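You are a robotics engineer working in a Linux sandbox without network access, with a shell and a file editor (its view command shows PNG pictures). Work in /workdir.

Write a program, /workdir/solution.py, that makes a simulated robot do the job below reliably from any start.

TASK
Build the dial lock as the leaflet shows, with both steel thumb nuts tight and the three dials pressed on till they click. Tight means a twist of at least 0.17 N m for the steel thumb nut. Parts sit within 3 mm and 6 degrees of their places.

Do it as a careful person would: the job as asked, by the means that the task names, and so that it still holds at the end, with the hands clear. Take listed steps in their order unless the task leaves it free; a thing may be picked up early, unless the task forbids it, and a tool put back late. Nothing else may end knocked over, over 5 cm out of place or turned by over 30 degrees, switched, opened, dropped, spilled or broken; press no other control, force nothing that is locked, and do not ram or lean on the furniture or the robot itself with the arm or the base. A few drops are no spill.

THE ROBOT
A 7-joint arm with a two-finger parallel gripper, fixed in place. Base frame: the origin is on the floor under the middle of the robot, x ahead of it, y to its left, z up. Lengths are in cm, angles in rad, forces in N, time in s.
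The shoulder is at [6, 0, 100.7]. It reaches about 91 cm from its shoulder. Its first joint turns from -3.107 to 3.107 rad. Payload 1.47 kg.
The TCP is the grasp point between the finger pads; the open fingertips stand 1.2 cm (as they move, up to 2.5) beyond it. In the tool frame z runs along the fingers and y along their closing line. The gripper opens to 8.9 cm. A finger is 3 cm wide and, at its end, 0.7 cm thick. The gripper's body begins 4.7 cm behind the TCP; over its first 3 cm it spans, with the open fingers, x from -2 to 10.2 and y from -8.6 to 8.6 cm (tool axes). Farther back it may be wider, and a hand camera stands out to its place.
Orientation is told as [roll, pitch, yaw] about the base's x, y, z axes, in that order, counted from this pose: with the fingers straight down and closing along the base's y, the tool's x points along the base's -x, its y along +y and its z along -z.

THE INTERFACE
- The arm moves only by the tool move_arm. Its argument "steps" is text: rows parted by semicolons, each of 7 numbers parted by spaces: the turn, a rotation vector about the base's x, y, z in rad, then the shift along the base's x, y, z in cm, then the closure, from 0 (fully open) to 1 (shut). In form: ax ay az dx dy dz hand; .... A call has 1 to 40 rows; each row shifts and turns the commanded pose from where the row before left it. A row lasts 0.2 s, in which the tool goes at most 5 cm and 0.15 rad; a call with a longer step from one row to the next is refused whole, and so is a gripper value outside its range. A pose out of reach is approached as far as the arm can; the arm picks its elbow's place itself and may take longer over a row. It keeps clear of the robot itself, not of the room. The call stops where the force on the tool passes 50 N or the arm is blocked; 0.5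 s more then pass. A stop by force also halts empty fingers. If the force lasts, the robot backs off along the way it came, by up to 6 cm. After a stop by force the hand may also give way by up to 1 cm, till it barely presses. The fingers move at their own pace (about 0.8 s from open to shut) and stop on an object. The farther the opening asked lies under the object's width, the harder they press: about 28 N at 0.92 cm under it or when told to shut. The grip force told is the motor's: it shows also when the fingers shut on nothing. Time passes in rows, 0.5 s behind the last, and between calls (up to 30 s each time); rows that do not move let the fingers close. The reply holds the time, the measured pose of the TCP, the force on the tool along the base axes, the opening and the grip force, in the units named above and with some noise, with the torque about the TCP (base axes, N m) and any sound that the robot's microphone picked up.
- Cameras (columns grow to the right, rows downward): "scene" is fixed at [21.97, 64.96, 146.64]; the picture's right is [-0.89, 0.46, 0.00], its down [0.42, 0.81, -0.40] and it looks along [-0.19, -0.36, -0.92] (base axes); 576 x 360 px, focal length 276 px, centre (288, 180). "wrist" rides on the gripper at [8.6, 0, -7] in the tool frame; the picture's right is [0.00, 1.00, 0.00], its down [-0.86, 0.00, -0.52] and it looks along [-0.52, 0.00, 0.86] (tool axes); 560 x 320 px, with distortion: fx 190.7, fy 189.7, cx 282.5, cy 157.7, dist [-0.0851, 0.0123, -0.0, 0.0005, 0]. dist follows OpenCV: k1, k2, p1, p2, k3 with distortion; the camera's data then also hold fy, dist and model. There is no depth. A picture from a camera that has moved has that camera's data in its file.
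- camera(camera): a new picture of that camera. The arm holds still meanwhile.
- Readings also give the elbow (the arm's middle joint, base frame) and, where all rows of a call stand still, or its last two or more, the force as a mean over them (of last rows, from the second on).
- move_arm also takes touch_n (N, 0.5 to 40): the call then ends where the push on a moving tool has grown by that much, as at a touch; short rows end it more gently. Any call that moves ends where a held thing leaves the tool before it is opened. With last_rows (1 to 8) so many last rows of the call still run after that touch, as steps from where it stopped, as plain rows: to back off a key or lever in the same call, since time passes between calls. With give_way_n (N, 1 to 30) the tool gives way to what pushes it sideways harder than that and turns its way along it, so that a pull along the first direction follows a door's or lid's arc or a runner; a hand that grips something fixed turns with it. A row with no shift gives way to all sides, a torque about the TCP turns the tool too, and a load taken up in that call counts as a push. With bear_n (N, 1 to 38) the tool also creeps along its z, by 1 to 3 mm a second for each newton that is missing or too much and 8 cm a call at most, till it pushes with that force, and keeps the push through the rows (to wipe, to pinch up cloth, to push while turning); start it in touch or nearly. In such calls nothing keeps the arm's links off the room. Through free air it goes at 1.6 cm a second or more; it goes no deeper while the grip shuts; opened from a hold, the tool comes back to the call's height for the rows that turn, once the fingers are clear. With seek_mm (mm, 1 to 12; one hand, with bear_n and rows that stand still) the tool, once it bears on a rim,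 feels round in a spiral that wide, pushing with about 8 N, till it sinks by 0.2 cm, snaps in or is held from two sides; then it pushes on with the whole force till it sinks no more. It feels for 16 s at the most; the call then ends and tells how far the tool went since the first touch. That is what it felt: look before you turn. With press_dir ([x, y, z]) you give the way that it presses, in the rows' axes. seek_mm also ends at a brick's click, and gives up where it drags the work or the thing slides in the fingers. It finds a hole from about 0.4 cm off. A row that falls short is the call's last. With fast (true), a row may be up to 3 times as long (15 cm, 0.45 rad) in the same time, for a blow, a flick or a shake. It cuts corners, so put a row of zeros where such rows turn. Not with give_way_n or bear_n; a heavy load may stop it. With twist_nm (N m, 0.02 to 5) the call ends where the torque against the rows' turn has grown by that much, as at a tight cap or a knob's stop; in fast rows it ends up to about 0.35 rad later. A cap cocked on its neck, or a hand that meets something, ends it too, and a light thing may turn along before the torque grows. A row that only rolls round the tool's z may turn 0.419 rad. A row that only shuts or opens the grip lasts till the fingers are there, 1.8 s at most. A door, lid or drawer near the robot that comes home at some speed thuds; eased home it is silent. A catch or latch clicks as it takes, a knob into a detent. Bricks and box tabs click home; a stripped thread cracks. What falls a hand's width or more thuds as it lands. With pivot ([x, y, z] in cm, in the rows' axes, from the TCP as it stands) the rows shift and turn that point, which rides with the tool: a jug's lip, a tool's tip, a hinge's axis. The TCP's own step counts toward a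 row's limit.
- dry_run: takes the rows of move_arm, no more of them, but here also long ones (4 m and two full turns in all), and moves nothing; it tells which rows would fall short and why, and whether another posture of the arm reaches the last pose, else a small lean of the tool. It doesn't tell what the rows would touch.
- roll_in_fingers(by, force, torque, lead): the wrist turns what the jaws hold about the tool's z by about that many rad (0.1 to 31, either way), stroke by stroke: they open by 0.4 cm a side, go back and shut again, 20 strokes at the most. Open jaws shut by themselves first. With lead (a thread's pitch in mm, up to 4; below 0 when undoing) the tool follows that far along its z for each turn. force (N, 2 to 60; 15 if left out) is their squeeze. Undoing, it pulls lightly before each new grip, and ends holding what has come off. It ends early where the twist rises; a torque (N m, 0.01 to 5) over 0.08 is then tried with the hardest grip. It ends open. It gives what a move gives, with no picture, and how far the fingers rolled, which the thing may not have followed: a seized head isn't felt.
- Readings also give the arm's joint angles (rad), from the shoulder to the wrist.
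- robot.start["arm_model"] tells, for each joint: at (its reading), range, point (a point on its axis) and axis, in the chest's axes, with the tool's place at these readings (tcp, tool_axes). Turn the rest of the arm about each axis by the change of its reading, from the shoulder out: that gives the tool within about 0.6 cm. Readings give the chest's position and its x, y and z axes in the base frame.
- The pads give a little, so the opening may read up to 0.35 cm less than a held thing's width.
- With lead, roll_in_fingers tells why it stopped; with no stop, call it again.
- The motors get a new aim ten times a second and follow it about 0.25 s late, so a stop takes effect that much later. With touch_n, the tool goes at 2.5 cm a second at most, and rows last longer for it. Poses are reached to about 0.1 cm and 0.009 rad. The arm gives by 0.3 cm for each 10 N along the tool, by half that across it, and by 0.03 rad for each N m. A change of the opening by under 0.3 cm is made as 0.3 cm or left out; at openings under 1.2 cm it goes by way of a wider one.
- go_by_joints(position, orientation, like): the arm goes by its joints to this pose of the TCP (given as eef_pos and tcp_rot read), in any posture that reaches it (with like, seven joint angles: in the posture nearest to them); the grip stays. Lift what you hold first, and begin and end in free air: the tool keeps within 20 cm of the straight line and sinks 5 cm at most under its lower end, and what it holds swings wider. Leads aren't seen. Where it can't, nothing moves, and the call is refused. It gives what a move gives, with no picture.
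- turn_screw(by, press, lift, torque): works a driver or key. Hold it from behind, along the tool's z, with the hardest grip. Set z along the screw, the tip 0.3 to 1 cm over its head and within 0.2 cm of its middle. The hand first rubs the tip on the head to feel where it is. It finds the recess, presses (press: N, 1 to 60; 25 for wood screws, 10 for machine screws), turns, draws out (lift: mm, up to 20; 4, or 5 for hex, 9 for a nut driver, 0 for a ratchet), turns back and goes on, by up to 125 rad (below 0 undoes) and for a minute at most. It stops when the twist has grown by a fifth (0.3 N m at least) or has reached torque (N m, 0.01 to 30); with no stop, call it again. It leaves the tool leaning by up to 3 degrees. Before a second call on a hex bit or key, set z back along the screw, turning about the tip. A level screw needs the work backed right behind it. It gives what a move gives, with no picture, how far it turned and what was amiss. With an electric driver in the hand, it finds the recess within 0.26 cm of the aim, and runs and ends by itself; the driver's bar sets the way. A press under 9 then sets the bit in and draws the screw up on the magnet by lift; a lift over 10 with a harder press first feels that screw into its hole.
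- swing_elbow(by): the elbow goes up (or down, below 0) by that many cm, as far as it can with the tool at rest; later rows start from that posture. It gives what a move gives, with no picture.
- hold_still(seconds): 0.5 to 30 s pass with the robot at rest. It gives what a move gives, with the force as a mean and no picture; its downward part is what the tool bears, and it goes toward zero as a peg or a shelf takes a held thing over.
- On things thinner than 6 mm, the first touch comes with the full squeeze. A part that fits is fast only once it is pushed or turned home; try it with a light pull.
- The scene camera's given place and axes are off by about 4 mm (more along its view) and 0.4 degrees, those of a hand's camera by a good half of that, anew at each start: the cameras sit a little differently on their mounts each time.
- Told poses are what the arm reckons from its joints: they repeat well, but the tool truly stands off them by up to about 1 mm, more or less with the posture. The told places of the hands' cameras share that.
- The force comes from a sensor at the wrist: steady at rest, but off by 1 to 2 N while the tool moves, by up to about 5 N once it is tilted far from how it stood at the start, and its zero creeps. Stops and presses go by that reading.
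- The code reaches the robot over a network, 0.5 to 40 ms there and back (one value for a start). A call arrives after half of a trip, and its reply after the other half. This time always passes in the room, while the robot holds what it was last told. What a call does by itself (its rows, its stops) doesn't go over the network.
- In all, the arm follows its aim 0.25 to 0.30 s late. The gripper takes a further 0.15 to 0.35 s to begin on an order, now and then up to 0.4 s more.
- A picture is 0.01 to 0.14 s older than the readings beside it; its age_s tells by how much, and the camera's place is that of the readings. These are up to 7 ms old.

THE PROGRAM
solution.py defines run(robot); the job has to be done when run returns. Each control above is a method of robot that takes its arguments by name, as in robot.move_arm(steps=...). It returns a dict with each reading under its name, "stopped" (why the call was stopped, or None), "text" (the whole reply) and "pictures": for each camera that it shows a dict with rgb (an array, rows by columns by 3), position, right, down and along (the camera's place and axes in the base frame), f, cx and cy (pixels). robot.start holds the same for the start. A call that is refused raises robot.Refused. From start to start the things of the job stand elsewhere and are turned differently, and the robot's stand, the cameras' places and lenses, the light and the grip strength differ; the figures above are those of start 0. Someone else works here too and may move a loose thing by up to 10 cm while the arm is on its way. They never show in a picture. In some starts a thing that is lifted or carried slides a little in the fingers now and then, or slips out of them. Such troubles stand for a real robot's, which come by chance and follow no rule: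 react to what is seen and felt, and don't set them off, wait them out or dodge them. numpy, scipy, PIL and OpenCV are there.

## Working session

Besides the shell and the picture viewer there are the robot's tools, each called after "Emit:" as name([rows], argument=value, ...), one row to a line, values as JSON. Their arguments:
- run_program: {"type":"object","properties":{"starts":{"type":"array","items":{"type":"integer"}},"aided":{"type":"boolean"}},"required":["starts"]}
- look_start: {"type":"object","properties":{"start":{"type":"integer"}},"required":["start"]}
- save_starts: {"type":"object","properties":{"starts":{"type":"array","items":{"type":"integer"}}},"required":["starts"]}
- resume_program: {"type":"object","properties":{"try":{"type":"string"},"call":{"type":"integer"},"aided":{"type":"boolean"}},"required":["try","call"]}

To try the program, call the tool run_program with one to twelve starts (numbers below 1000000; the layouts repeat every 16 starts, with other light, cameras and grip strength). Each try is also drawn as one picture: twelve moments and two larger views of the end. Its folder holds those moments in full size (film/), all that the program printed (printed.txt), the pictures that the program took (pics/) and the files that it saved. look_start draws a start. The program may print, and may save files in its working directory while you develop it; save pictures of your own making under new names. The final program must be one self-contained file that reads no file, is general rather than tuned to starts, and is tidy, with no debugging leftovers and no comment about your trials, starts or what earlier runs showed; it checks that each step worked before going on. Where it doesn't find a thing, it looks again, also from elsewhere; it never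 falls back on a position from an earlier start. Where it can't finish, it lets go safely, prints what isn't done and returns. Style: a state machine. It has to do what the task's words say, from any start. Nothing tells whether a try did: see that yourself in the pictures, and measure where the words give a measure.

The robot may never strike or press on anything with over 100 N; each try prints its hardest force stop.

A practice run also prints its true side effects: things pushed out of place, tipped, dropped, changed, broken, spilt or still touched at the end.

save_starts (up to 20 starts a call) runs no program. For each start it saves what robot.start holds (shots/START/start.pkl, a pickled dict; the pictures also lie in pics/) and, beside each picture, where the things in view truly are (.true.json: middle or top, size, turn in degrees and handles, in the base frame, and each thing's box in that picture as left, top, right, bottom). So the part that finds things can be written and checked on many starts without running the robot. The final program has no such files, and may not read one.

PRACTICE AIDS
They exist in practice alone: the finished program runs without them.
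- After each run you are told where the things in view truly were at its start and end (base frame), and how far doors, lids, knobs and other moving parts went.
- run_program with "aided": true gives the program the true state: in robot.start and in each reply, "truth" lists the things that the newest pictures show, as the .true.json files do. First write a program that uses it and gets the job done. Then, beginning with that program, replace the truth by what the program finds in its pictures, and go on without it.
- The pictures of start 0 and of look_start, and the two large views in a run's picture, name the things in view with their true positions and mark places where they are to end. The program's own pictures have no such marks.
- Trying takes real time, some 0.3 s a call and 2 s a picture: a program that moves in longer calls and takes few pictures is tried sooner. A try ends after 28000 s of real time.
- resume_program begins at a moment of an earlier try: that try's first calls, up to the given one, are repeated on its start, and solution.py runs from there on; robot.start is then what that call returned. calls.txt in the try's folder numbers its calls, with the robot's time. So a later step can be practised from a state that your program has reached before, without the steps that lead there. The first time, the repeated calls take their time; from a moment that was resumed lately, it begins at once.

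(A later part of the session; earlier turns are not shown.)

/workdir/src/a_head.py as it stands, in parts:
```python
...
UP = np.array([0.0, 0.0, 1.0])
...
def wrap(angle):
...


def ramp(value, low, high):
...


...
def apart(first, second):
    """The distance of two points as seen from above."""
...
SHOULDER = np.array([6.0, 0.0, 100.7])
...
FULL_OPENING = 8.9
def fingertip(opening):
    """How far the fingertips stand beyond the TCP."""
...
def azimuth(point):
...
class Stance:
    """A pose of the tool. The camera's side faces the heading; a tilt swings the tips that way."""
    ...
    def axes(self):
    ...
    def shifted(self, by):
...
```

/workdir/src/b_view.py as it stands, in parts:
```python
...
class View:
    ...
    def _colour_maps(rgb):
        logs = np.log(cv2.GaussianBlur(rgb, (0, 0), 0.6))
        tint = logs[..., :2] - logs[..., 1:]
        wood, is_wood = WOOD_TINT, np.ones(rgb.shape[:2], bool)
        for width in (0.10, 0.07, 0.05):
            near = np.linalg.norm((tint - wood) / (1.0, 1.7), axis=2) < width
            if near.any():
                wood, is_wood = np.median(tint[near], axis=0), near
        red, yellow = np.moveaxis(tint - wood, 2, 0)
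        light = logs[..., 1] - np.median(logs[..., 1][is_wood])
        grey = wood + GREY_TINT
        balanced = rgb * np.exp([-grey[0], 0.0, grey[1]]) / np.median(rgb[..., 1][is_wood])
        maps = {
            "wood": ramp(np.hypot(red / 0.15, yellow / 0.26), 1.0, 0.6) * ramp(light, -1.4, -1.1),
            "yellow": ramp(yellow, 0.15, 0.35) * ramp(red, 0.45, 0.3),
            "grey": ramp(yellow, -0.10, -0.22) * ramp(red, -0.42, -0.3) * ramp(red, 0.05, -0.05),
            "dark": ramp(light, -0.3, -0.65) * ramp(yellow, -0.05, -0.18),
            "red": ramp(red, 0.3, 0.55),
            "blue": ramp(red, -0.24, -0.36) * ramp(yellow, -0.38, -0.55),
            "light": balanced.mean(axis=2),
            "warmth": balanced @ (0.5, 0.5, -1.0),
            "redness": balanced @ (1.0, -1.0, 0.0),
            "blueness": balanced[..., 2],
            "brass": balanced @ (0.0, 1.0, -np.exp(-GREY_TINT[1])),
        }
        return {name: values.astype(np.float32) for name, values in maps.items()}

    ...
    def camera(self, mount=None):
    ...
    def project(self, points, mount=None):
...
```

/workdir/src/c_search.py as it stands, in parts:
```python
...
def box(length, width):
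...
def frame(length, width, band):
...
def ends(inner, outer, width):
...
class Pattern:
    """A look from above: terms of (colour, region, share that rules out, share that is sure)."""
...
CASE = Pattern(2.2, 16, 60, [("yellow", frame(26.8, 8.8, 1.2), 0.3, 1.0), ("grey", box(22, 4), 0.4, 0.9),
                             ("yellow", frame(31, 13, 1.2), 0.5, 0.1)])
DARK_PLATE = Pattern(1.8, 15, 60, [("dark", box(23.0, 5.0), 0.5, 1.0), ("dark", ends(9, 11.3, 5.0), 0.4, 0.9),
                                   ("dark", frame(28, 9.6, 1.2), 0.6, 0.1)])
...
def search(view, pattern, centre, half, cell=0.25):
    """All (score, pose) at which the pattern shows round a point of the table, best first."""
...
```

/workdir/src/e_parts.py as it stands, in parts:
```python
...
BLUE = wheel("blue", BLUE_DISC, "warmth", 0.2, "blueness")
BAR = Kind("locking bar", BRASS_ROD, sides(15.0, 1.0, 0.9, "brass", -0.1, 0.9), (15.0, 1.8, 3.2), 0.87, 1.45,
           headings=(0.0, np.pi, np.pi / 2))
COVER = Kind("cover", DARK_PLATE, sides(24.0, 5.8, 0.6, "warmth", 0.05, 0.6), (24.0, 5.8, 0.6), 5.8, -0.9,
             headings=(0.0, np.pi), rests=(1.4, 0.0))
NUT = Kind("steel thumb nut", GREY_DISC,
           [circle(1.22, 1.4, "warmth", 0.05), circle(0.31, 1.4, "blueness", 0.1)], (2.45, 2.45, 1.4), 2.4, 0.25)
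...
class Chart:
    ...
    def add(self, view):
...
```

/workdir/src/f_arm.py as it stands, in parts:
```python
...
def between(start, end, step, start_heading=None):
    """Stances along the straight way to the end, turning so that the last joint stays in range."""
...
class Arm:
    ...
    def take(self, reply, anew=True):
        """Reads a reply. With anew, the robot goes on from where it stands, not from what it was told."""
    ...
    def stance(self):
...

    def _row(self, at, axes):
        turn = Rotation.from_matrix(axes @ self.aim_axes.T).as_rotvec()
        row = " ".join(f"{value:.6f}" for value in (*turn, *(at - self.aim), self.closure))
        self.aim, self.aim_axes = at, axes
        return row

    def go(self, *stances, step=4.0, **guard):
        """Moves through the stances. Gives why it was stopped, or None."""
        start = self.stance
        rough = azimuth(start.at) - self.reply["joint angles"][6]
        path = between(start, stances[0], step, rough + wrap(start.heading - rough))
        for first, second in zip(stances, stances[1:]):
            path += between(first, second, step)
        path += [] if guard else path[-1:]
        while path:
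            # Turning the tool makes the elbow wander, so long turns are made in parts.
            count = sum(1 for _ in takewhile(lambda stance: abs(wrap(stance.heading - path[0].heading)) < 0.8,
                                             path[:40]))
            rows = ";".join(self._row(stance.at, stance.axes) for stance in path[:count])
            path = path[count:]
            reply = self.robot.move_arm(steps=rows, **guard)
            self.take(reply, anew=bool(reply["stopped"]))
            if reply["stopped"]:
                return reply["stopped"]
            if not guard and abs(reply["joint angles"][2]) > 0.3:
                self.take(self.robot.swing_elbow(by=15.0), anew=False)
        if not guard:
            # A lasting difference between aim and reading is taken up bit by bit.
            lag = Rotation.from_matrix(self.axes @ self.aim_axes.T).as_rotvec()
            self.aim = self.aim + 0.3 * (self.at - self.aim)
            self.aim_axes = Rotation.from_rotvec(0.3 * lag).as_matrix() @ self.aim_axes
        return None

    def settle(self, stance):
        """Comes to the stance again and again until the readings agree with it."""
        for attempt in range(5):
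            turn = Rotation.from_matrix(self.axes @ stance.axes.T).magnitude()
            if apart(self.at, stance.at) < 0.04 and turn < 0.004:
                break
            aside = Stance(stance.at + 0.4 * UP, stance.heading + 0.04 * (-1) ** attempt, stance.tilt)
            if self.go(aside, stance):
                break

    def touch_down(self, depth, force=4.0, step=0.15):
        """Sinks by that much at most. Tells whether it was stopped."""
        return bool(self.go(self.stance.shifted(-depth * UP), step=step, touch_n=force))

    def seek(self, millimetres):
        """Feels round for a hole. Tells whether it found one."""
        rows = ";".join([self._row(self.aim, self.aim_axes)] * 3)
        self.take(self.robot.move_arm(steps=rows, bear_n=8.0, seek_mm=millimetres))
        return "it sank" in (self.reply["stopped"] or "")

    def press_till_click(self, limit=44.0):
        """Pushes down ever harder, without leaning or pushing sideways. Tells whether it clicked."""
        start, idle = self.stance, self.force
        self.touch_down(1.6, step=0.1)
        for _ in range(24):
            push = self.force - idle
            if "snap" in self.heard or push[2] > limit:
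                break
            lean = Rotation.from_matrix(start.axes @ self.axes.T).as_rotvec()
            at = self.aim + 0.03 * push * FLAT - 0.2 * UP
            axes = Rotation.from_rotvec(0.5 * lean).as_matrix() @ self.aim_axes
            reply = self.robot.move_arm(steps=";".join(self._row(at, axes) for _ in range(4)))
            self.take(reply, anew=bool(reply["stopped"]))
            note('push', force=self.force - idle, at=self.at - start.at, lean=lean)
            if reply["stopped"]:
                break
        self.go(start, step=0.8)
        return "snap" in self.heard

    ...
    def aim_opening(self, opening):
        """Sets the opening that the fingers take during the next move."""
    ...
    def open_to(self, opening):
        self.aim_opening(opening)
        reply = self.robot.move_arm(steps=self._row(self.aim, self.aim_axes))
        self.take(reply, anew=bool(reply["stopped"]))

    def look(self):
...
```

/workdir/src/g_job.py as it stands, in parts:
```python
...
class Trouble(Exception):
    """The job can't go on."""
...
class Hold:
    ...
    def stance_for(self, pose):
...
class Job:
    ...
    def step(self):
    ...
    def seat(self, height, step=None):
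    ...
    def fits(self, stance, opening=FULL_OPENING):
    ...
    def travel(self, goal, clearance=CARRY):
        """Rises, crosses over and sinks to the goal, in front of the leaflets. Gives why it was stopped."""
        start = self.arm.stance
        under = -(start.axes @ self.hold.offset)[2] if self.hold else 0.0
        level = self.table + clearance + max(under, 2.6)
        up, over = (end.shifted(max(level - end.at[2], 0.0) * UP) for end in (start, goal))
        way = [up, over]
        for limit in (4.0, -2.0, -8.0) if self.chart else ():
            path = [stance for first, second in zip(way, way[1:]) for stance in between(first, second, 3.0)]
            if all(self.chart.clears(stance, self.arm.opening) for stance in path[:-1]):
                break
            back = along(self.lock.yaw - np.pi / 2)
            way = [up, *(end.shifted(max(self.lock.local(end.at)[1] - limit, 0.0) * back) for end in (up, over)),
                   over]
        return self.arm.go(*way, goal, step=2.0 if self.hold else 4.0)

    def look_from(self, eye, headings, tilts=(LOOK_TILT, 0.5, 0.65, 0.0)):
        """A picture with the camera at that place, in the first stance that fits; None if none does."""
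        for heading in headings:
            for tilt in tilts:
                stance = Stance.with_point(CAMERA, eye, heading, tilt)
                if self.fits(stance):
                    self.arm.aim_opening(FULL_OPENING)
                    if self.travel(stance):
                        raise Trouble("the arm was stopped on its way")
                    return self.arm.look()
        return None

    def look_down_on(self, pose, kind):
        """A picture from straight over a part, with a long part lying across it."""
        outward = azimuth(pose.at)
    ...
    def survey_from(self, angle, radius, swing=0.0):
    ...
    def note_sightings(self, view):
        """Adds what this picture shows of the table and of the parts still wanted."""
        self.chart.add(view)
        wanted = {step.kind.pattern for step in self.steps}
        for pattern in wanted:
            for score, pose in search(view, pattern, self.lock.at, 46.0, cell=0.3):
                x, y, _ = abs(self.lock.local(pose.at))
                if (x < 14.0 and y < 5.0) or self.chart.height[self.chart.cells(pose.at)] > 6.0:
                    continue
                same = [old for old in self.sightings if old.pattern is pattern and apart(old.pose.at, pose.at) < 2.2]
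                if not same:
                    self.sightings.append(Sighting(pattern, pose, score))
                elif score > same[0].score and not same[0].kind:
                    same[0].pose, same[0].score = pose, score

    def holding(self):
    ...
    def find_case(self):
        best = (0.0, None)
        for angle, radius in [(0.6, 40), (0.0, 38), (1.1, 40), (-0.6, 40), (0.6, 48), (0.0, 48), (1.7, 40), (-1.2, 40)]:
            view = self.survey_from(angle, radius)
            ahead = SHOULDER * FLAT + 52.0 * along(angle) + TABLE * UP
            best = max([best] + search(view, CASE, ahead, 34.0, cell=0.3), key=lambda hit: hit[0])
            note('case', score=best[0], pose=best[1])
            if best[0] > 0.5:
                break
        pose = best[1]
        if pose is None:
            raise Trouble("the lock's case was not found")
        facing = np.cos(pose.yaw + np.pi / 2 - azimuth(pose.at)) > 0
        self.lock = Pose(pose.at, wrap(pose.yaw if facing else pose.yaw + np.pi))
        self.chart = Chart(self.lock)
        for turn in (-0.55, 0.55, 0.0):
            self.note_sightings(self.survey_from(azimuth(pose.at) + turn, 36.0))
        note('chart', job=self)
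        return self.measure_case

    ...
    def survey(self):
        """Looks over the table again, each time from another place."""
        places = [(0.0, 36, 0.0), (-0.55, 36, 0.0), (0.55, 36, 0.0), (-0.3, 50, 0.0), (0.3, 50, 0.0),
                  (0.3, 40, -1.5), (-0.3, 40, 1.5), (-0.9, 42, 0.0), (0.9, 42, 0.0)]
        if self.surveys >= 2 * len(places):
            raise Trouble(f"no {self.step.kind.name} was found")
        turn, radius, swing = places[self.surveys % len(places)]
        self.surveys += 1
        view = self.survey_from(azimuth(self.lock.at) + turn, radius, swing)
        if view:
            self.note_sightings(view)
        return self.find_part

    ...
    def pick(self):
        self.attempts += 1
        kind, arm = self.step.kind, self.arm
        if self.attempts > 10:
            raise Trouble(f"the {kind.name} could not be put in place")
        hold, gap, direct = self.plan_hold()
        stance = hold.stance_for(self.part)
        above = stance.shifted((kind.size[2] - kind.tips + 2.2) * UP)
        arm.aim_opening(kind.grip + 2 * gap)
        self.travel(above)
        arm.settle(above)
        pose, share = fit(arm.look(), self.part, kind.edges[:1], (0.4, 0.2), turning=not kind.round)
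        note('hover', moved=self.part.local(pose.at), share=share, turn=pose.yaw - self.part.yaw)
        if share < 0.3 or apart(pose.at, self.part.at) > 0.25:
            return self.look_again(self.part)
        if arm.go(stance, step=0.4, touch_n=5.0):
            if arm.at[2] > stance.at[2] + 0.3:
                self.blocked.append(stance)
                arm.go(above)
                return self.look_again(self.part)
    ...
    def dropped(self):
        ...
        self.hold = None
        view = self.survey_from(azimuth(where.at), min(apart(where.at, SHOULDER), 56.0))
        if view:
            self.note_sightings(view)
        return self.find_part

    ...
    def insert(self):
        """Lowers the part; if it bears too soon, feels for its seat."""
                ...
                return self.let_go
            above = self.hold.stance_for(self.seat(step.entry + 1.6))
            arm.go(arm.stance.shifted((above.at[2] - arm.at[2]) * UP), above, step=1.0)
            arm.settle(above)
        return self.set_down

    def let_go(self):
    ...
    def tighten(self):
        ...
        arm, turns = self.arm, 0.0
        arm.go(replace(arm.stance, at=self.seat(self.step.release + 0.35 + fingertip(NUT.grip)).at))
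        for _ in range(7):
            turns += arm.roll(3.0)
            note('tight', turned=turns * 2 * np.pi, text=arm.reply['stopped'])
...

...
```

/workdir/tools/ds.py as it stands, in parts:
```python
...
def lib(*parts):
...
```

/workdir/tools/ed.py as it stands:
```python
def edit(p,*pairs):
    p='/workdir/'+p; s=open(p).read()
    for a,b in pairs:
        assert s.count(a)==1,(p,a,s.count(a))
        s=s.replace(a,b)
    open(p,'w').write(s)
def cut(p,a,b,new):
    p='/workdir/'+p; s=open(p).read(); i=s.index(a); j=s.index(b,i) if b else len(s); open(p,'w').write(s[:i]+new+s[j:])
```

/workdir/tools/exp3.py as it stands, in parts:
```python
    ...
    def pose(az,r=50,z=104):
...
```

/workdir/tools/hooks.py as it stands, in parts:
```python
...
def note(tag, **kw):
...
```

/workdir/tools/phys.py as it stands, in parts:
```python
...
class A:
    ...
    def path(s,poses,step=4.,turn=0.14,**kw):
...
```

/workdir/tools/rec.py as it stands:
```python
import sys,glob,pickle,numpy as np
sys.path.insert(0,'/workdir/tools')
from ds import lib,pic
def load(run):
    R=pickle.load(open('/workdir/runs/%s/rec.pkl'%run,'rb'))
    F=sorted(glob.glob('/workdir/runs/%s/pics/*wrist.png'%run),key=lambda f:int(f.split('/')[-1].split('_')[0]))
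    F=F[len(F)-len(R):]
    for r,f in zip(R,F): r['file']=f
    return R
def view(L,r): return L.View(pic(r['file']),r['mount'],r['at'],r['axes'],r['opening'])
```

```bash
cd /workdir && grep -A14 "tighten" runs/020_start11/log.txt | cut -c1-330 | head -50; grep -A5 "tighten" runs/020_start5/log.txt | cut -c1-330 | head; grep -A10 "tighten" runs/020_start12/log.txt | cut -c1-330 | head -30
```

```text
== [153 t285] tighten steel thumb nut 5
     #155 roll_in_fingers {'by': 18.84955592153876, 'force': 15, 'torque': 0.25, 'lead': np.float64(1.0)} [41.76, 43.11, 81.74] F [-0.2, -0.2, -0.4] w 3.65 | fingers rolled: 7.802
   tight turned=7.802 text=None 
     #156 roll_in_fingers {'by': 18.84955592153876, 'force': 15, 'torque': 0.25, 'lead': np.float64(1.0)} [41.88, 42.93, 81.77] F [-0.1, -0.4, 0.1] w 3.69 | fingers rolled: 6.283
   tight turned=14.085 text=None 
     #157 roll_in_fingers {'by': 18.84955592153876, 'force': 15, 'torque': 0.25, 'lead': np.float64(1.0)} [41.83, 42.89, 81.85] F [-0.4, -0.3, 0.3] w 3.84 | fingers rolled: 7.924
   tight turned=22.009 text=None 
     #158 roll_in_fingers {'by': 18.84955592153876, 'force': 15, 'torque': 0.25, 'lead': np.float64(1.0)} [41.84, 42.87, 81.93] F [-0.1, -0.3, 0.3] w 3.61 | fingers rolled: 6.248
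   tight turned=28.257 text=None 
     #159 roll_in_fingers {'by': 18.84955592153876, 'force': 15, 'torque': 0.25, 'lead': np.float64(1.0)} [41.86, 42.89, 82.1] F [-0.6, -0.5, 1.3] w 0.0 | fingers rolled: 0.0 / stopped: the grip shut on nothing
   tight turned=28.257 text=the grip shut on nothing 
     #160 roll_in_fingers {'by': 18.84955592153876, 'force': 15, 'torque': 0.25, 'lead': np.float64(1.0)} [41.86, 42.91, 82.1] F [-0.1, 0.0, 0.5] w 0.0 | fingers rolled: 0.0 / stopped: the jaws are shut, and hold nothing
   tight turned=28.257 text=the jaws are shut, and hold nothing 
     #161 roll_in_fingers {'by': 18.84955592153876, 'force': 15, 'torque': 0.25, 'lead': np.float64(1.0)} [41.86, 42.91, 82.1] F [-0.3, 0.1, 0.5] w 0.0 | fingers rolled: 0.0 / stopped: the jaws are shut, and hold nothing
   tight turned=28.257 text=the jaws are shut, and hold nothing 
--
== [177 t574] tighten steel thumb nut 4
     #179 roll_in_fingers {'by': 18.84955592153876, 'force': 15, 'torque': 0.25, 'lead': np.float64(1.0)} [56.48, 28.38, 81.34] F [-0.4, -0.1, 0.3] w 3.76 | fingers rolled: 18.326
   tight turned=18.326 text=None 
     #180 roll_in_fingers {'by': 18.84955592153876, 'force': 15, 'torque': 0.25, 'lead': np.float64(1.0)} [56.46, 28.38, 81.13] F [-0.4, 0.0, 0.3] w 3.72 | fingers rolled: 15.708
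   tight turned=34.034 text=None 
     #181 roll_in_fingers {'by': 18.84955592153876, 'force': 15, 'torque': 0.25, 'lead': np.float64(1.0)} [56.48, 28.42, 81.04] F [-0.5, -0.1, 0.3] w 3.65 | fingers rolled: 4.992 / stopped: the twist at the wrist rose to the torque asked for
   tight turned=39.026 text=the twist at the wrist rose to the torque asked for 
   placed share=1.000 off=[-0.041  0.004  0.   ]  TRUE steel thumb nut d=[ 0.01 -0.01  4.71] yaw 132.0 tilt 0
== [184 t751] find_part dial 3
   measure kind=dial pose=Pose([71.81 16.11 74.09],0.0) share=0.891  TRUE number dial d=[-0.01 -0.01  0.71] yaw -160.0 tilt 0
== [186 t754] pick dial 3
   plan best=(-0.597,Hold([0.   0.   2.71] turn 12 tilt 0.00 w 0.00),0.600,True) 
   hover moved=[0.061 0.021 0.   ] share=0.935 turn=0.000 
   held hold=Hold([-0.02  0.    2.74] turn 12 tilt 0.00 w 3.15)  TRUE number dial d=[-0.03  0.02  1.93] yaw -160.0 tilt 0
   over hold=Hold([-0.02  0.    2.74] turn 90 tilt 0.00 w 3.15)  TRUE number dial d=[0.03 0.02 1.98] yaw -127.0 tilt 0
== [152 t295] tighten steel thumb nut 5
     #154 roll_in_fingers {'by': 18.84955592153876, 'force': 15, 'torque': 0.25, 'lead': np.float64(1.0)} [34.73, 50.15, 81.24] F [-0.2, 0.3, -0.1] w 3.6 | fingers rolled: 18.675
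   tight turned=18.675 text=None 
     #155 roll_in_fingers {'by': 18.84955592153876, 'force': 15, 'torque': 0.25, 'lead': np.float64(1.0)} [34.69, 50.13, 80.98] F [-0.3, 0.4, 0.3] w 3.6 | fingers rolled: 15.708
   tight turned=34.383 text=None 
     #156 roll_in_fingers {'by': 18.84955592153876, 'force': 15, 'torque': 0.25, 'lead': np.float64(1.0)} [34.65, 50.1, 80.96] F [-0.2, 0.7, 0.1] w 3.6 | fingers rolled: 3.211 / stopped: the twist at the wrist rose to the torque asked for
--
== [174 t480] tighten steel thumb nut 4
     #176 roll_in_fingers {'by': 18.84955592153876, 'force': 15, 'torque': 0.25, 'lead': np.float64(1.0)} [49.39, 35.42, 81.11] F [-0.5, 0.3, -0.1] w 3.6 | fingers rolled: 18.85
   tight turned=18.850 text=None 
== [148 t279] tighten steel thumb nut 5
     #150 roll_in_fingers {'by': 18.84955592153876, 'force': 15, 'torque': 0.25, 'lead': np.float64(1.0)} [41.73, 36.03, 81.28] F [0.2, 0.5, 0.3] w 3.61 | fingers rolled: 18.5
   tight turned=18.500 text=None 
     #151 roll_in_fingers {'by': 18.84955592153876, 'force': 15, 'torque': 0.25, 'lead': np.float64(1.0)} [41.7, 36.03, 80.96] F [0.2, 0.1, 0.2] w 3.61 | fingers rolled: 15.708
   tight turned=34.208 text=None 
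     #152 roll_in_fingers {'by': 18.84955592153876, 'force': 15, 'torque': 0.25, 'lead': np.float64(1.0)} [41.72, 35.99, 80.96] F [0.0, 0.3, 0.3] w 3.69 | fingers rolled: 2.81 / stopped: the twist at the wrist rose to the torque asked for
   tight turned=37.018 text=the twist at the wrist rose to the torque asked for 
   placed share=1.000 off=[-0.058 -0.033  0.   ]  TRUE steel thumb nut d=[ 0.  -0.1  4.8] yaw 148.0 tilt 0
== [155 t435] find_part steel thumb nut 4
   measure kind=steel thumb nut pose=Pose([58.78 -3.09 74.  ],0.0) share=1.000  TRUE steel thumb nut d=[-0.08 -0.11  0.7 ] yaw 106.0 tilt 0
== [157 t438] pick steel thumb nut 4
--
== [182 t474] tighten steel thumb nut 4
     #184 roll_in_fingers {'by': 18.84955592153876, 'force': 15, 'torque': 0.25, 'lead': np.float64(1.0)} [56.52, 21.27, 81.58] F [-0.1, -0.3, 1.2] w 2.13 | fingers rolled: 18.85
   tight turned=18.850 text=None 
     #185 roll_in_fingers {'by': 18.84955592153876, 'force': 15, 'torque': 0.25, 'lead': np.float64(1.0)} [56.57, 21.27, 81.59] F [0.1, 0.3, -0.2] w 2.13 | fingers rolled: 18.85
   tight turned=37.700 text=None 
     #186 roll_in_fingers {'by': 18.84955592153876, 'force': 15, 'torque': 0.25, 'lead': np.float64(1.0)} [56.47, 21.32, 81.67] F [0.3, 0.9, 0.1] w 2.09 | fingers rolled: 18.85
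   tight turned=56.550 text=None 
     #187 roll_in_fingers {'by': 18.84955592153876, 'force': 15, 'torque': 0.25, 'lead': np.float64(1.0)} [56.47, 21.4, 81.61] F [0.0, 0.5, 0.3] w 2.17 | fingers rolled: 18.85
   tight turned=75.400 text=None 
   placed share=1.000 off=[-0.1    0.248  0.   ]  TRUE steel thumb nut d=[-0.01 -0.05  4.8 ] yaw -13.0 tilt 180
== [190 t753] find_part dial 3
```

```bash
cd /workdir && cat > tools/crop.py <<'E'
import sys; sys.path.insert(0,'/workdir/tools')
from rec import *
import cv2
def crop(L,r,c,half=2.8,size=240):
    v=view(L,r); im=cv2.imread(r['file']); p=v.project(np.array(c,float))
    d=np.linalg.norm(v.camera()[0]-c); h=half*190/d
    M=np.array([[2*h/size,0,p[0]-h],[0,2*h/size,p[1]-h]])
    return cv2.warpAffine(im,M,(size,size),flags=cv2.INTER_CUBIC|cv2.WARP_INVERSE_MAP),p,d
def sheet(ims,cols,out='/workdir/view/a.png'):
    ims=list(ims)
    while len(ims)%cols: ims.append(ims[0]*0)
    cv2.imwrite(out,np.vstack([np.hstack(ims[i:i+cols]) for i in range(0,len(ims),cols)]))
def label(im,s): cv2.putText(im,s,(3,14),0,0.45,(0,255,0),1); return im
E
cat > /tmp/a.py <<'E'
import sys; sys.path.insert(0,'/workdir/tools')
from crop import *
L=lib(); ims=[]
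for run,name in (('020_start12','steel thumb nut'),('016_start4','dial'),('020_start15','red code'),('020_start9','red code')):
    R=load(run); k=0
    for r in R:
        for t in r['truth'] or []:
            if name in t['name'] and t['tilt']>15 and k<6:
                im,p,d=crop(L,r,t['centre'])
                if 20<p[0]<540 and 20<p[1]<260 and (d<25 or k<2 or 'red' in name):
                    ims.append(label(im,'%s %s t%d d%.0f'%(run[9:],r['state'][0],t['tilt'],d))); k+=1
                    print(run,r['n'],r['state'],t['centre'],t['size'],t['tilt'])
    while len(ims)%6: ims.append(np.zeros((240,240,3),np.uint8))
sheet(ims,6)
E
python3 /tmp/a.py
```

```text
020_start12 165 ('dropped', 'steel thumb nut', 4) [58.3, -6.8, 74.7] [2.5, 2.4, 1.4] 180
020_start12 167 ('find_part', 'steel thumb nut', 4) [58.3, -6.8, 74.7] [2.5, 2.4, 1.4] 180
020_start12 174 ('pick', 'steel thumb nut', 4) [58.3, -6.8, 74.7] [2.5, 2.4, 1.4] 180
020_start12 177 ('pick', 'steel thumb nut', 4) [58.3, -6.9, 74.7] [2.5, 2.4, 1.4] 180
020_start12 180 ('bring', 'steel thumb nut', 4) [56.5, 21.2, 81.7] [2.5, 2.4, 1.4] 180
020_start12 190 ('check', 'steel thumb nut', 4) [56.5, 21.3, 78.8] [2.5, 2.4, 1.4] 180
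016_start4 310 ('survey', 'dial', 1) [76.0, 41.2, 74.8] [3.2, 3.2, 1.7] 180
016_start4 312 ('find_part', 'dial', 1) [76.0, 41.2, 74.8] [3.2, 3.2, 1.7] 180
020_start15 59 ('dropped', 'red code wheel', 10) [24.5, 55.5, 75.2] [3.4, 3.2, 2.6] 115
020_start15 61 ('find_part', 'red code wheel', 10) [24.5, 55.5, 75.2] [3.4, 3.2, 2.6] 115
020_start15 63 ('survey', 'red code wheel', 10) [24.5, 55.5, 75.2] [3.4, 3.2, 2.6] 115
020_start15 65 ('find_part', 'red code wheel', 10) [24.5, 55.5, 75.2] [3.4, 3.2, 2.6] 115
020_start15 67 ('survey', 'red code wheel', 10) [24.5, 55.5, 75.2] [3.4, 3.2, 2.6] 115
020_start15 69 ('find_part', 'red code wheel', 10) [24.5, 55.5, 75.2] [3.4, 3.2, 2.6] 115
020_start9 55 ('check', 'red code wheel', 10) [39.2, 45.6, 78.0] [3.4, 3.2, 2.6] 20
020_start9 57 ('check', 'red code wheel', 10) [39.2, 45.6, 78.0] [3.4, 3.2, 2.6] 20
020_start9 59 ('check', 'red code wheel', 10) [39.2, 45.6, 78.0] [3.4, 3.2, 2.6] 20
020_start9 61 ('survey', 'red code wheel', 10) [39.2, 45.6, 78.0] [3.4, 3.2, 2.6] 20
020_start9 63 ('survey', 'red code wheel', 10) [39.2, 45.6, 78.0] [3.4, 3.2, 2.6] 20
020_start9 65 ('survey', 'red code wheel', 10) [39.2, 45.6, 78.0] [3.4, 3.2, 2.6] 20
```

View /workdir/view/a.png

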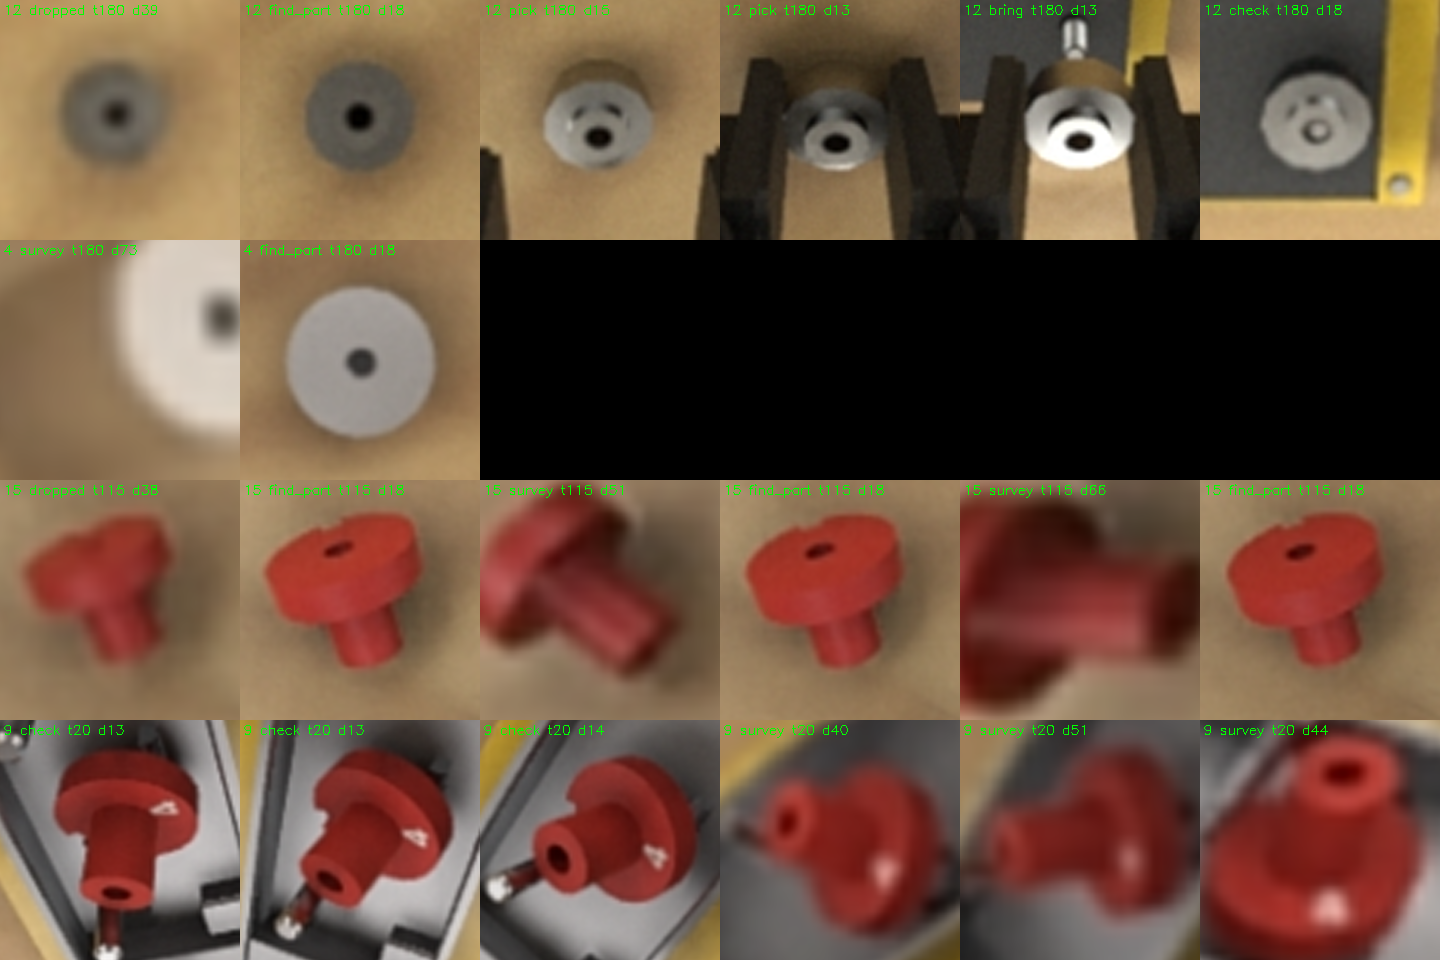

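```bash
cd /workdir
cat > /tmp/e.py <<'E'
import sys; sys.path.insert(0,'/workdir/tools')
from ed import *
edit('src/b_view.py',
('''        maps = {
            "wood"''','''        colourless = ramp(yellow, -0.10, -0.22) * ramp(red, -0.42, -0.3) * ramp(red, 0.05, -0.05)
        maps = {
            "wood"'''),
('''"grey": ramp(yellow, -0.10, -0.22) * ramp(red, -0.42, -0.3) * ramp(red, 0.05, -0.05),''','''"grey": colourless,'''),
('''"dark": ramp(light, -0.3, -0.65) * ramp(yellow, -0.05, -0.18),''','''"drab": np.maximum(colourless, ramp(light, -0.3, -0.65) * ramp(yellow, -0.05, -0.18)),'''))
cut('src/c_search.py','DARK_PLATE =','BRASS_ROD','''DRAB_PLATE = Pattern(1.8, 15, 60, [("drab", box(23.0, 5.0), 0.5, 0.92), ("drab", ends(9, 11.3, 5.0), 0.4, 0.9),
                                   ("wood", frame(27.5, 9.2, 1.0), 0.2, 0.7)])
''')
edit('src/e_parts.py',('DARK_PLATE','DRAB_PLATE'))
cut('src/f_arm.py','    def go(self','    def touch_down','''    def go(self, *stances, step=4.0, **guard):
        """Moves through the stances. Gives why it was stopped or fell short, or None."""
        start = self.stance
        rough = azimuth(start.at) - self.reply["joint angles"][6]
        path = between(start, stances[0], step, rough + wrap(start.heading - rough))
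        for first, second in zip(stances, stances[1:]):
            path += between(first, second, step)
        path += [] if guard else path[-1:]
        while path:
            # Turning the tool makes the elbow wander, so long turns are made in parts.
            count = len(list(takewhile(lambda stance: abs(wrap(stance.heading - path[0].heading)) < 0.8, path[:40])))
            stop = self._send(path[:count], **guard)
            path = path[count:]
            if not guard and abs(self.reply["joint angles"][2]) > 0.45:
                self.take(self.robot.swing_elbow(by=15.0), anew=False)
            if stop:
                return stop
        if not guard:
            # A lasting difference between aim and reading is taken up bit by bit.
            lag = Rotation.from_matrix(self.axes @ self.aim_axes.T).as_rotvec()
            self.aim = self.aim + 0.3 * (self.at - self.aim)
            self.aim_axes = Rotation.from_rotvec(0.3 * lag).as_matrix() @ self.aim_axes
        return None

    def near(self, stance, distance, angle):
        return (apart(self.at, stance.at) < distance and abs(self.at[2] - stance.at[2]) < 0.3
                and Rotation.from_matrix(self.axes @ stance.axes.T).magnitude() < angle)

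    def settle(self, stance):
        """Comes to the stance again and again till the readings agree with it. Tells whether they nearly do."""
        for attempt in range(5):
            if self.near(stance, 0.04, 0.004):
                break
            self.go(Stance(stance.at + 0.4 * UP, stance.heading + 0.04 * (-1) ** attempt, stance.tilt), stance)
        return self.near(stance, 0.15, 0.015)

''')
edit('src/f_arm.py',
('''    def _row(self, at, axes):
        turn = Rotation.from_matrix(axes @ self.aim_axes.T).as_rotvec()
        row = " ".join(f"{value:.6f}" for value in (*turn, *(at - self.aim), self.closure))
        self.aim, self.aim_axes = at, axes
        return row
''','''    def _row(self, at, axes):
        turn = Rotation.from_matrix(axes @ self.aim_axes.T).as_rotvec()
        row = " ".join(f"{value:.6f}" for value in (*turn, *(at - self.aim), self.closure))
        self.aim, self.aim_axes = at, axes
        return row

    def _send(self, path, **options):
        """One call, with a row for each (place, axes). Gives why it was stopped or fell short, or None."""
        reply = self.robot.move_arm(steps=";".join(self._row(*pose) for pose in path), **options)
        stop = reply["stopped"] or (OUT_OF_REACH if OUT_OF_REACH in reply["text"] else None)
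        self.take(reply, anew=bool(stop))
        return stop
'''),
('self._send(path[:count], **guard)','self._send([(stance.at, stance.axes) for stance in path[:count]], **guard)'),
('''        rows = ";".join([self._row(self.aim, self.aim_axes)] * 3)
        self.take(self.robot.move_arm(steps=rows, bear_n=8.0, seek_mm=millimetres))
        return "it sank" in (self.reply["stopped"] or "")
''','''        stop = self._send([(self.aim, self.aim_axes)] * 3, bear_n=8.0, seek_mm=millimetres)
        self.take(self.reply)
        return "it sank" in (stop or "")
'''),
('''            reply = self.robot.move_arm(steps=";".join(self._row(at, axes) for _ in range(4)))
            self.take(reply, anew=bool(reply["stopped"]))
            note('push', force=self.force - idle, at=self.at - start.at, lean=lean)
            if reply["stopped"]:
''','''            stop = self._send([(at, axes)] * 4)
            note('push', force=self.force - idle, at=self.at - start.at, lean=lean)
            if stop:
'''),
('''        reply = self.robot.move_arm(steps=self._row(self.aim, self.aim_axes))
        self.take(reply, anew=bool(reply["stopped"]))
''','''        self._send([(self.aim, self.aim_axes)])
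'''),
('''yaw 0
''','''yaw 0
OUT_OF_REACH = "out of reach"
'''))
edit('src/g_job.py',
('''        return self.arm.go(*way, goal, step=2.0 if self.hold else 4.0)
''','''        return self.arm.go(*way, goal, step=2.0 if self.hold else 4.0)

    def arrive(self, goal):
        """Travels to the goal, in a second go if need be, and tells whether the tool stands there."""
        return not (self.travel(goal) and self.travel(goal)) and self.arm.settle(goal)
'''),
('''                if self.fits(stance):
                    self.arm.aim_opening(FULL_OPENING)
                    if self.travel(stance):
                        raise Trouble("the arm was stopped on its way")
                    return self.arm.look()
''','''                self.arm.aim_opening(FULL_OPENING)
                if self.fits(stance) and not self.travel(stance):
                    return self.arm.look()
'''),
('''        self.travel(above)
        arm.settle(above)
''','''        if not self.arrive(above):
            self.blocked.append(stance)
            return self.pick
'''),
('''        self.travel(stance)
        if not self.holding():
            return self.dropped
        self.arm.settle(stance)
        note('over', hold=self.hold, view=self.arm.look())
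        return self.insert
''','''        there = self.arrive(stance)
        if not self.holding():
            return self.dropped
        note('over', hold=self.hold, view=self.arm.look())
        return self.insert if there else self.bring_nearer
'''),
('''        arm.go(replace(arm.stance, at=self.seat(self.step.release + 0.35 + fingertip(NUT.grip)).at))
        for _ in range(7):
''','''        stance = replace(arm.stance, at=self.seat(self.step.release + 0.1 + fingertip(NUT.grip)).at)
        for _ in range(9):
            arm.open_to(NUT.grip + 1.2)
            arm.go(stance)
'''),
('''        self.chart.add(view)
        wanted =''','''        if view is None:
            return
        self.chart.add(view)
        wanted ='''),
('''        view = self.survey_from(azimuth(self.lock.at) + turn, radius, swing)
        if view:
            self.note_sightings(view)
''','''        self.note_sightings(self.survey_from(azimuth(self.lock.at) + turn, radius, swing))
'''),
('''        view = self.survey_from(azimuth(where.at), min(apart(where.at, SHOULDER), 56.0))
        if view:
            self.note_sightings(view)
''','''        self.note_sightings(self.survey_from(azimuth(where.at), min(apart(where.at, SHOULDER), 56.0)))
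'''),
('''            best = max([best] + search(view, CASE, ahead, 34.0, cell=0.3), key=lambda hit: hit[0])
''','''            hits = search(view, CASE, ahead, 34.0, cell=0.3) if view else []
            best = max([best] + hits, key=lambda hit: hit[0])
'''),
('''            above = self.hold.stance_for(self.seat(step.entry + 1.6))
            arm.go(arm.stance.shifted((above.at[2] - arm.at[2]) * UP), above, step=1.0)
            arm.settle(above)
''','''            above = self.hold.stance_for(self.seat(step.entry + 1.6))
            arm.go(arm.stance.shifted((above.at[2] - arm.at[2]) * UP), above, step=1.0)
            if not arm.settle(above):
                break
'''))
E
python3 /tmp/e.py && python3 tools/build.py
```

```text
1181 lines
```

Emit:
run_program(starts=[10,6,8,9,11,13], aided=true)

```text
start 10: the program ran to its end; ended at 844 s after 364 calls; force stops 0; side effects: none; picture: runs/025_start10/film.png
truly, at the start (base frame, cm): red code wheel middle [40.2, 50.9, 75.3], turned -45.0 degrees; white code wheel middle [23.7, 34.6, 75.3], turned 117.0 degrees; blue code wheel middle [58.8, 42.4, 75.3], turned 59.0 degrees; locking bar middle [64.7, 29.0, 75.6], turned 49.0 degrees; black lock cover middle [34.1, 37.3, 75.7], turned -48.0 degrees; number dial middle [62.8, 14.5, 74.8], turned 2.0 degrees; number dial middle [37.9, 17.7, 74.8], turned 31.0 degrees; number dial middle [61.6, 36.4, 74.8], turned -176.0 degrees; steel thumb nut middle [52.7, 8.3, 74.7], turned -31.0 degrees; steel thumb nut middle [71.8, 14.2, 74.7], turned 110.0 degrees; cover rest middle [34.1, 37.3, 74.7], turned -48.0 degrees; leaflet middle [63.7, 57.8, 87.3], turned -47.0 degrees
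truly, at the end (base frame, cm): locking bar middle [47.8, 34.4, 77.8], turned -45.0 degrees; black lock cover middle [49.1, 35.7, 77.8], turned -45.0 degrees; number dial middle [45.7, 40.1, 79.7], turned 35.0 degrees; number dial middle [53.5, 32.3, 79.7], turned 48.0 degrees; number dial middle [49.6, 36.2, 79.7], turned -124.0 degrees; steel thumb nut middle [56.5, 28.4, 78.8], turned -15.0 degrees; steel thumb nut middle [41.8, 43.1, 78.8], turned 137.0 degrees; cover rest middle [34.1, 37.3, 74.7], turned -48.0 degrees
The dial lock is built.

start 6: the program ran to its end; ended at 905 s after 372 calls; force stops 0; side effects: none; picture: runs/025_start6/film.png
truly, at the start (base frame, cm): red code wheel middle [28.2, 65.2, 75.3], turned -14.0 degrees; white code wheel middle [34.3, 60.0, 75.3], turned 140.0 degrees; blue code wheel middle [40.9, 61.7, 75.3], turned -14.0 degrees; locking bar middle [69.4, 31.2, 75.6], turned 19.0 degrees; black lock cover middle [23.2, 45.2, 75.7], turned -61.0 degrees; number dial middle [55.1, 25.1, 74.8], turned 125.0 degrees; number dial middle [58.0, 14.7, 74.8], turned 96.0 degrees; number dial middle [60.9, 40.1, 74.8], turned 36.0 degrees; steel thumb nut middle [52.0, 48.1, 74.7], turned -94.0 degrees; steel thumb nut middle [46.4, 36.9, 74.7], turned 78.0 degrees; cover rest middle [23.2, 45.2, 74.7], turned -61.0 degrees; blue latch cover middle [4.2, 72.1, 74.2], turned -42.0 degrees; rusty slide bolt middle [0.3, 78.8, 75.8], turned 43.0 degrees
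truly, at the end (base frame, cm): locking bar middle [44.4, 45.0, 77.8], turned -45.0 degrees; black lock cover middle [45.6, 46.3, 77.8], turned -45.0 degrees; number dial middle [42.2, 50.7, 79.7], turned 143.0 degrees; number dial middle [50.0, 42.9, 79.7], turned 123.0 degrees; number dial middle [46.1, 46.8, 79.7], turned 43.0 degrees; steel thumb nut middle [52.9, 39.0, 78.8], turned -111.0 degrees; steel thumb nut middle [38.2, 53.7, 78.8], turned 73.0 degrees; cover rest middle [23.2, 45.2, 74.7], turned -61.0 degrees
The dial lock is built.

start 8: the program ran to its end; ended at 859 s after 351 calls; force stops 0; side effects: none; picture: runs/025_start8/film.png
truly, at the start (base frame, cm): red code wheel middle [26.8, 65.8, 75.3], turned -157.0 degrees; white code wheel middle [41.3, 31.4, 75.3], turned -32.0 degrees; blue code wheel middle [15.2, 64.4, 75.3], turned 49.0 degrees; locking bar middle [55.8, 13.8, 75.6], turned 56.0 degrees; black lock cover middle [23.0, 38.6, 75.7], turned -43.0 degrees; number dial middle [39.0, 56.0, 74.8], turned 111.0 degrees; number dial middle [52.6, 24.7, 74.8], turned 27.0 degrees; number dial middle [61.0, 32.0, 74.8], turned 90.0 degrees; steel thumb nut middle [58.5, 42.5, 74.7], turned 109.0 degrees; steel thumb nut middle [64.2, 36.5, 74.7], turned 20.0 degrees; cover rest middle [23.0, 38.6, 74.7], turned -43.0 degrees
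truly, at the end (base frame, cm): locking bar middle [40.8, 41.5, 77.8], turned -45.0 degrees; black lock cover middle [42.0, 42.8, 77.8], turned -45.0 degrees; number dial middle [46.4, 39.4, 79.7], turned 99.0 degrees; number dial middle [42.6, 43.3, 79.7], turned 44.0 degrees; number dial middle [38.7, 47.2, 79.7], turned 102.0 degrees; steel thumb nut middle [49.4, 35.4, 78.8], turned 161.0 degrees; steel thumb nut middle [34.7, 50.1, 78.8], turned 74.0 degrees; cover rest middle [23.0, 38.6, 74.7], turned -43.0 degrees
The dial lock is built.

start 9: the program ran to its end; ended at 447 s after 229 calls; force stops 0; side effects: none; picture: runs/025_start9/film.png
truly, at the start (base frame, cm): red code wheel middle [36.7, 38.9, 75.3], turned 99.0 degrees; white code wheel middle [57.3, 45.0, 75.3], turned -165.0 degrees; blue code wheel middle [25.3, 59.2, 75.3], turned 53.0 degrees; locking bar middle [27.7, 46.5, 75.6], turned 113.0 degrees; black lock cover middle [17.5, 39.9, 75.7], turned -46.0 degrees; number dial middle [30.9, 28.3, 74.8], turned -178.0 degrees; number dial middle [45.4, 22.8, 74.8], turned 69.0 degrees; number dial middle [51.1, 14.0, 74.8], turned -16.0 degrees; steel thumb nut middle [68.5, 40.7, 74.7], turned -72.0 degrees; steel thumb nut middle [57.0, 17.5, 74.7], turned -111.0 degrees; cover rest middle [17.5, 39.9, 74.7], turned -46.0 degrees; blue latch cover middle [0.7, 68.6, 74.2], turned -42.0 degrees
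truly, at the end (base frame, cm): red code wheel middle [38.6, 47.2, 77.5], turned -47.0 degrees; white code wheel middle [42.6, 43.3, 77.5], turned -46.0 degrees; blue code wheel middle [27.6, 56.5, 75.2], turned 30.0 degrees; locking bar middle [27.7, 46.5, 75.6], turned 113.0 degrees; black lock cover middle [17.5, 39.9, 75.7], turned -46.0 degrees; number dial middle [30.9, 28.3, 74.8], turned -178.0 degrees; number dial middle [45.4, 22.8, 74.8], turned 69.0 degrees; number dial middle [51.1, 14.0, 74.8], turned -16.0 degrees; steel thumb nut middle [68.5, 40.7, 74.7], turned -72.0 degrees; steel thumb nut middle [57.0, 17.5, 74.7], turned -111.0 degrees; cover rest middle [17.5, 39.9, 74.7], turned -46.0 degrees
Stopped: no blue code wheel was found
Not done: the blue code wheel at X = +5.5 cm
Not done: the locking bar at X = +0.0 cm
Not done: the cover at X = +0.0 cm
Not done: the steel thumb nut at X = -10.4 cm
Not done: the steel thumb nut at X = +10.4 cm
Not done: the dial at X = -5.5 cm
Not done: the dial at X = +0.0 cm
Not done: the dial at X = +5.5 cm

start 11: the program ran to its end; ended at 825 s after 335 calls; force stops 0; side effects: none; picture: runs/025_start11/film.png
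truly, at the start (base frame, cm): red code wheel middle [24.1, 61.5, 75.3], turned -27.0 degrees; white code wheel middle [54.7, 45.1, 75.3], turned 106.0 degrees; blue code wheel middle [41.7, 27.4, 75.3], turned -60.0 degrees; locking bar middle [57.5, 7.1, 75.6], turned 95.0 degrees; black lock cover middle [29.2, 39.9, 75.7], turned -54.0 degrees; number dial middle [71.8, 16.1, 74.8], turned -160.0 degrees; number dial middle [39.3, 17.7, 74.8], turned -13.0 degrees; number dial middle [58.6, 34.9, 74.8], turned -34.0 degrees; steel thumb nut middle [52.6, 21.2, 74.7], turned 97.0 degrees; steel thumb nut middle [69.9, 23.0, 74.7], turned 114.0 degrees; cover rest middle [29.2, 39.9, 74.7], turned -54.0 degrees
truly, at the end (base frame, cm): locking bar middle [47.9, 34.4, 77.8], turned -45.0 degrees; black lock cover middle [49.1, 35.7, 77.8], turned -45.0 degrees; number dial middle [45.7, 40.1, 79.7], turned -127.0 degrees; number dial middle [49.6, 36.2, 79.7], turned 5.0 degrees; number dial middle [53.5, 32.3, 79.7], turned -32.0 degrees; steel thumb nut middle [56.5, 28.4, 78.8], turned 101.0 degrees; steel thumb nut middle [41.8, 43.1, 78.8], turned 132.0 degrees; cover rest middle [29.2, 39.9, 74.7], turned -54.0 degrees
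The dial lock is built.

start 13: the program ran to its end; ended at 862 s after 349 calls; force stops 0; side effects: none; picture: runs/025_start13/film.png
truly, at the start (base frame, cm): white code wheel middle [23.7, 54.6, 75.3], turned -147.0 degrees; blue code wheel middle [31.4, 43.6, 75.3], turned 155.0 degrees; locking bar middle [41.6, 22.9, 75.6], turned -78.0 degrees; black lock cover middle [15.4, 46.1, 75.7], turned -47.0 degrees; number dial middle [60.5, 22.1, 74.8], turned 11.0 degrees; number dial middle [52.1, 14.5, 74.8], turned 133.0 degrees; number dial middle [37.6, 34.1, 74.8], turned 85.0 degrees; steel thumb nut middle [53.5, 25.2, 74.7], turned -141.0 degrees; steel thumb nut middle [51.7, 32.3, 74.7], turned 34.0 degrees
truly, at the end (base frame, cm): locking bar middle [37.2, 45.0, 77.8], turned -45.0 degrees; black lock cover middle [38.5, 46.3, 77.8], turned -45.0 degrees; number dial middle [42.9, 42.9, 79.7], turned 74.0 degrees; number dial middle [39.0, 46.8, 79.7], turned 160.0 degrees; number dial middle [35.1, 50.7, 79.7], turned 82.0 degrees; steel thumb nut middle [31.2, 53.7, 78.8], turned -133.0 degrees; steel thumb nut middle [45.9, 39.0, 78.8], turned 30.0 degrees; cover rest middle [15.4, 46.1, 74.7], turned -47.0 degrees
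The dial lock is built.
```

```bash
cd /workdir && python3 tools/summ.py 025 | cut -c1-600; grep -B3 -A8 "dropped" runs/025_start9/log.txt | cut -c1-220 | head -30
```

```text
025_start10 picks 10 turns [6.0, 6.0] push [23, 25, 25] | 
025_start11 picks 10 turns [6.0, 6.0] push [24, 23, 27] | seek:dial3 SLID:dial1@299[0.0, 0.05, 0.05] t4 seek:dial1(NO)
025_start13 picks 10 turns [6.3, 6.0] push [20, 23, 19] | survey:nut4@198x5 seek:nut4 seek:dial2
025_start6 picks 10 turns [6.1, 6.0] push [24, 17, 27] | seek:blue8 survey:bar7@134x8 seek:dial1
025_start8 picks 10 turns [6.2, 6.1] push [26, 21, 26] | seek:red10(NO)
025_start9 picks 3 turns [] push [] | LEFT dropped:blue8@124 survey:blue8@128x19
   hover moved=[-0.015  0.021  0.   ] share=0.600 turn=0.000 
   held hold=Hold([ 0.04 -0.    3.47] turn 88 tilt 0.00 w 1.60)  TRUE blue code wheel d=[0.05 0.   2.1 ] yaw 53.0 tilt 0
     #117 move_arm {} [29.81, 54.98, 85.11] F [0.0, -0.2, -0.2] w 0.0 | stopped in row 8: the held thing left the tool
== [124 t201] dropped blue code wheel 8
   dropped 
== [126 t203] find_part blue code wheel 8
== [128 t212] find_part blue code wheel 8
== [128 t212] survey blue code wheel 8
== [130 t214] find_part blue code wheel 8
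== [132 t223] find_part blue code wheel 8
== [132 t223] survey blue code wheel 8
== [135 t227] find_part blue code wheel 8
== [138 t237] find_part blue code wheel 8
```

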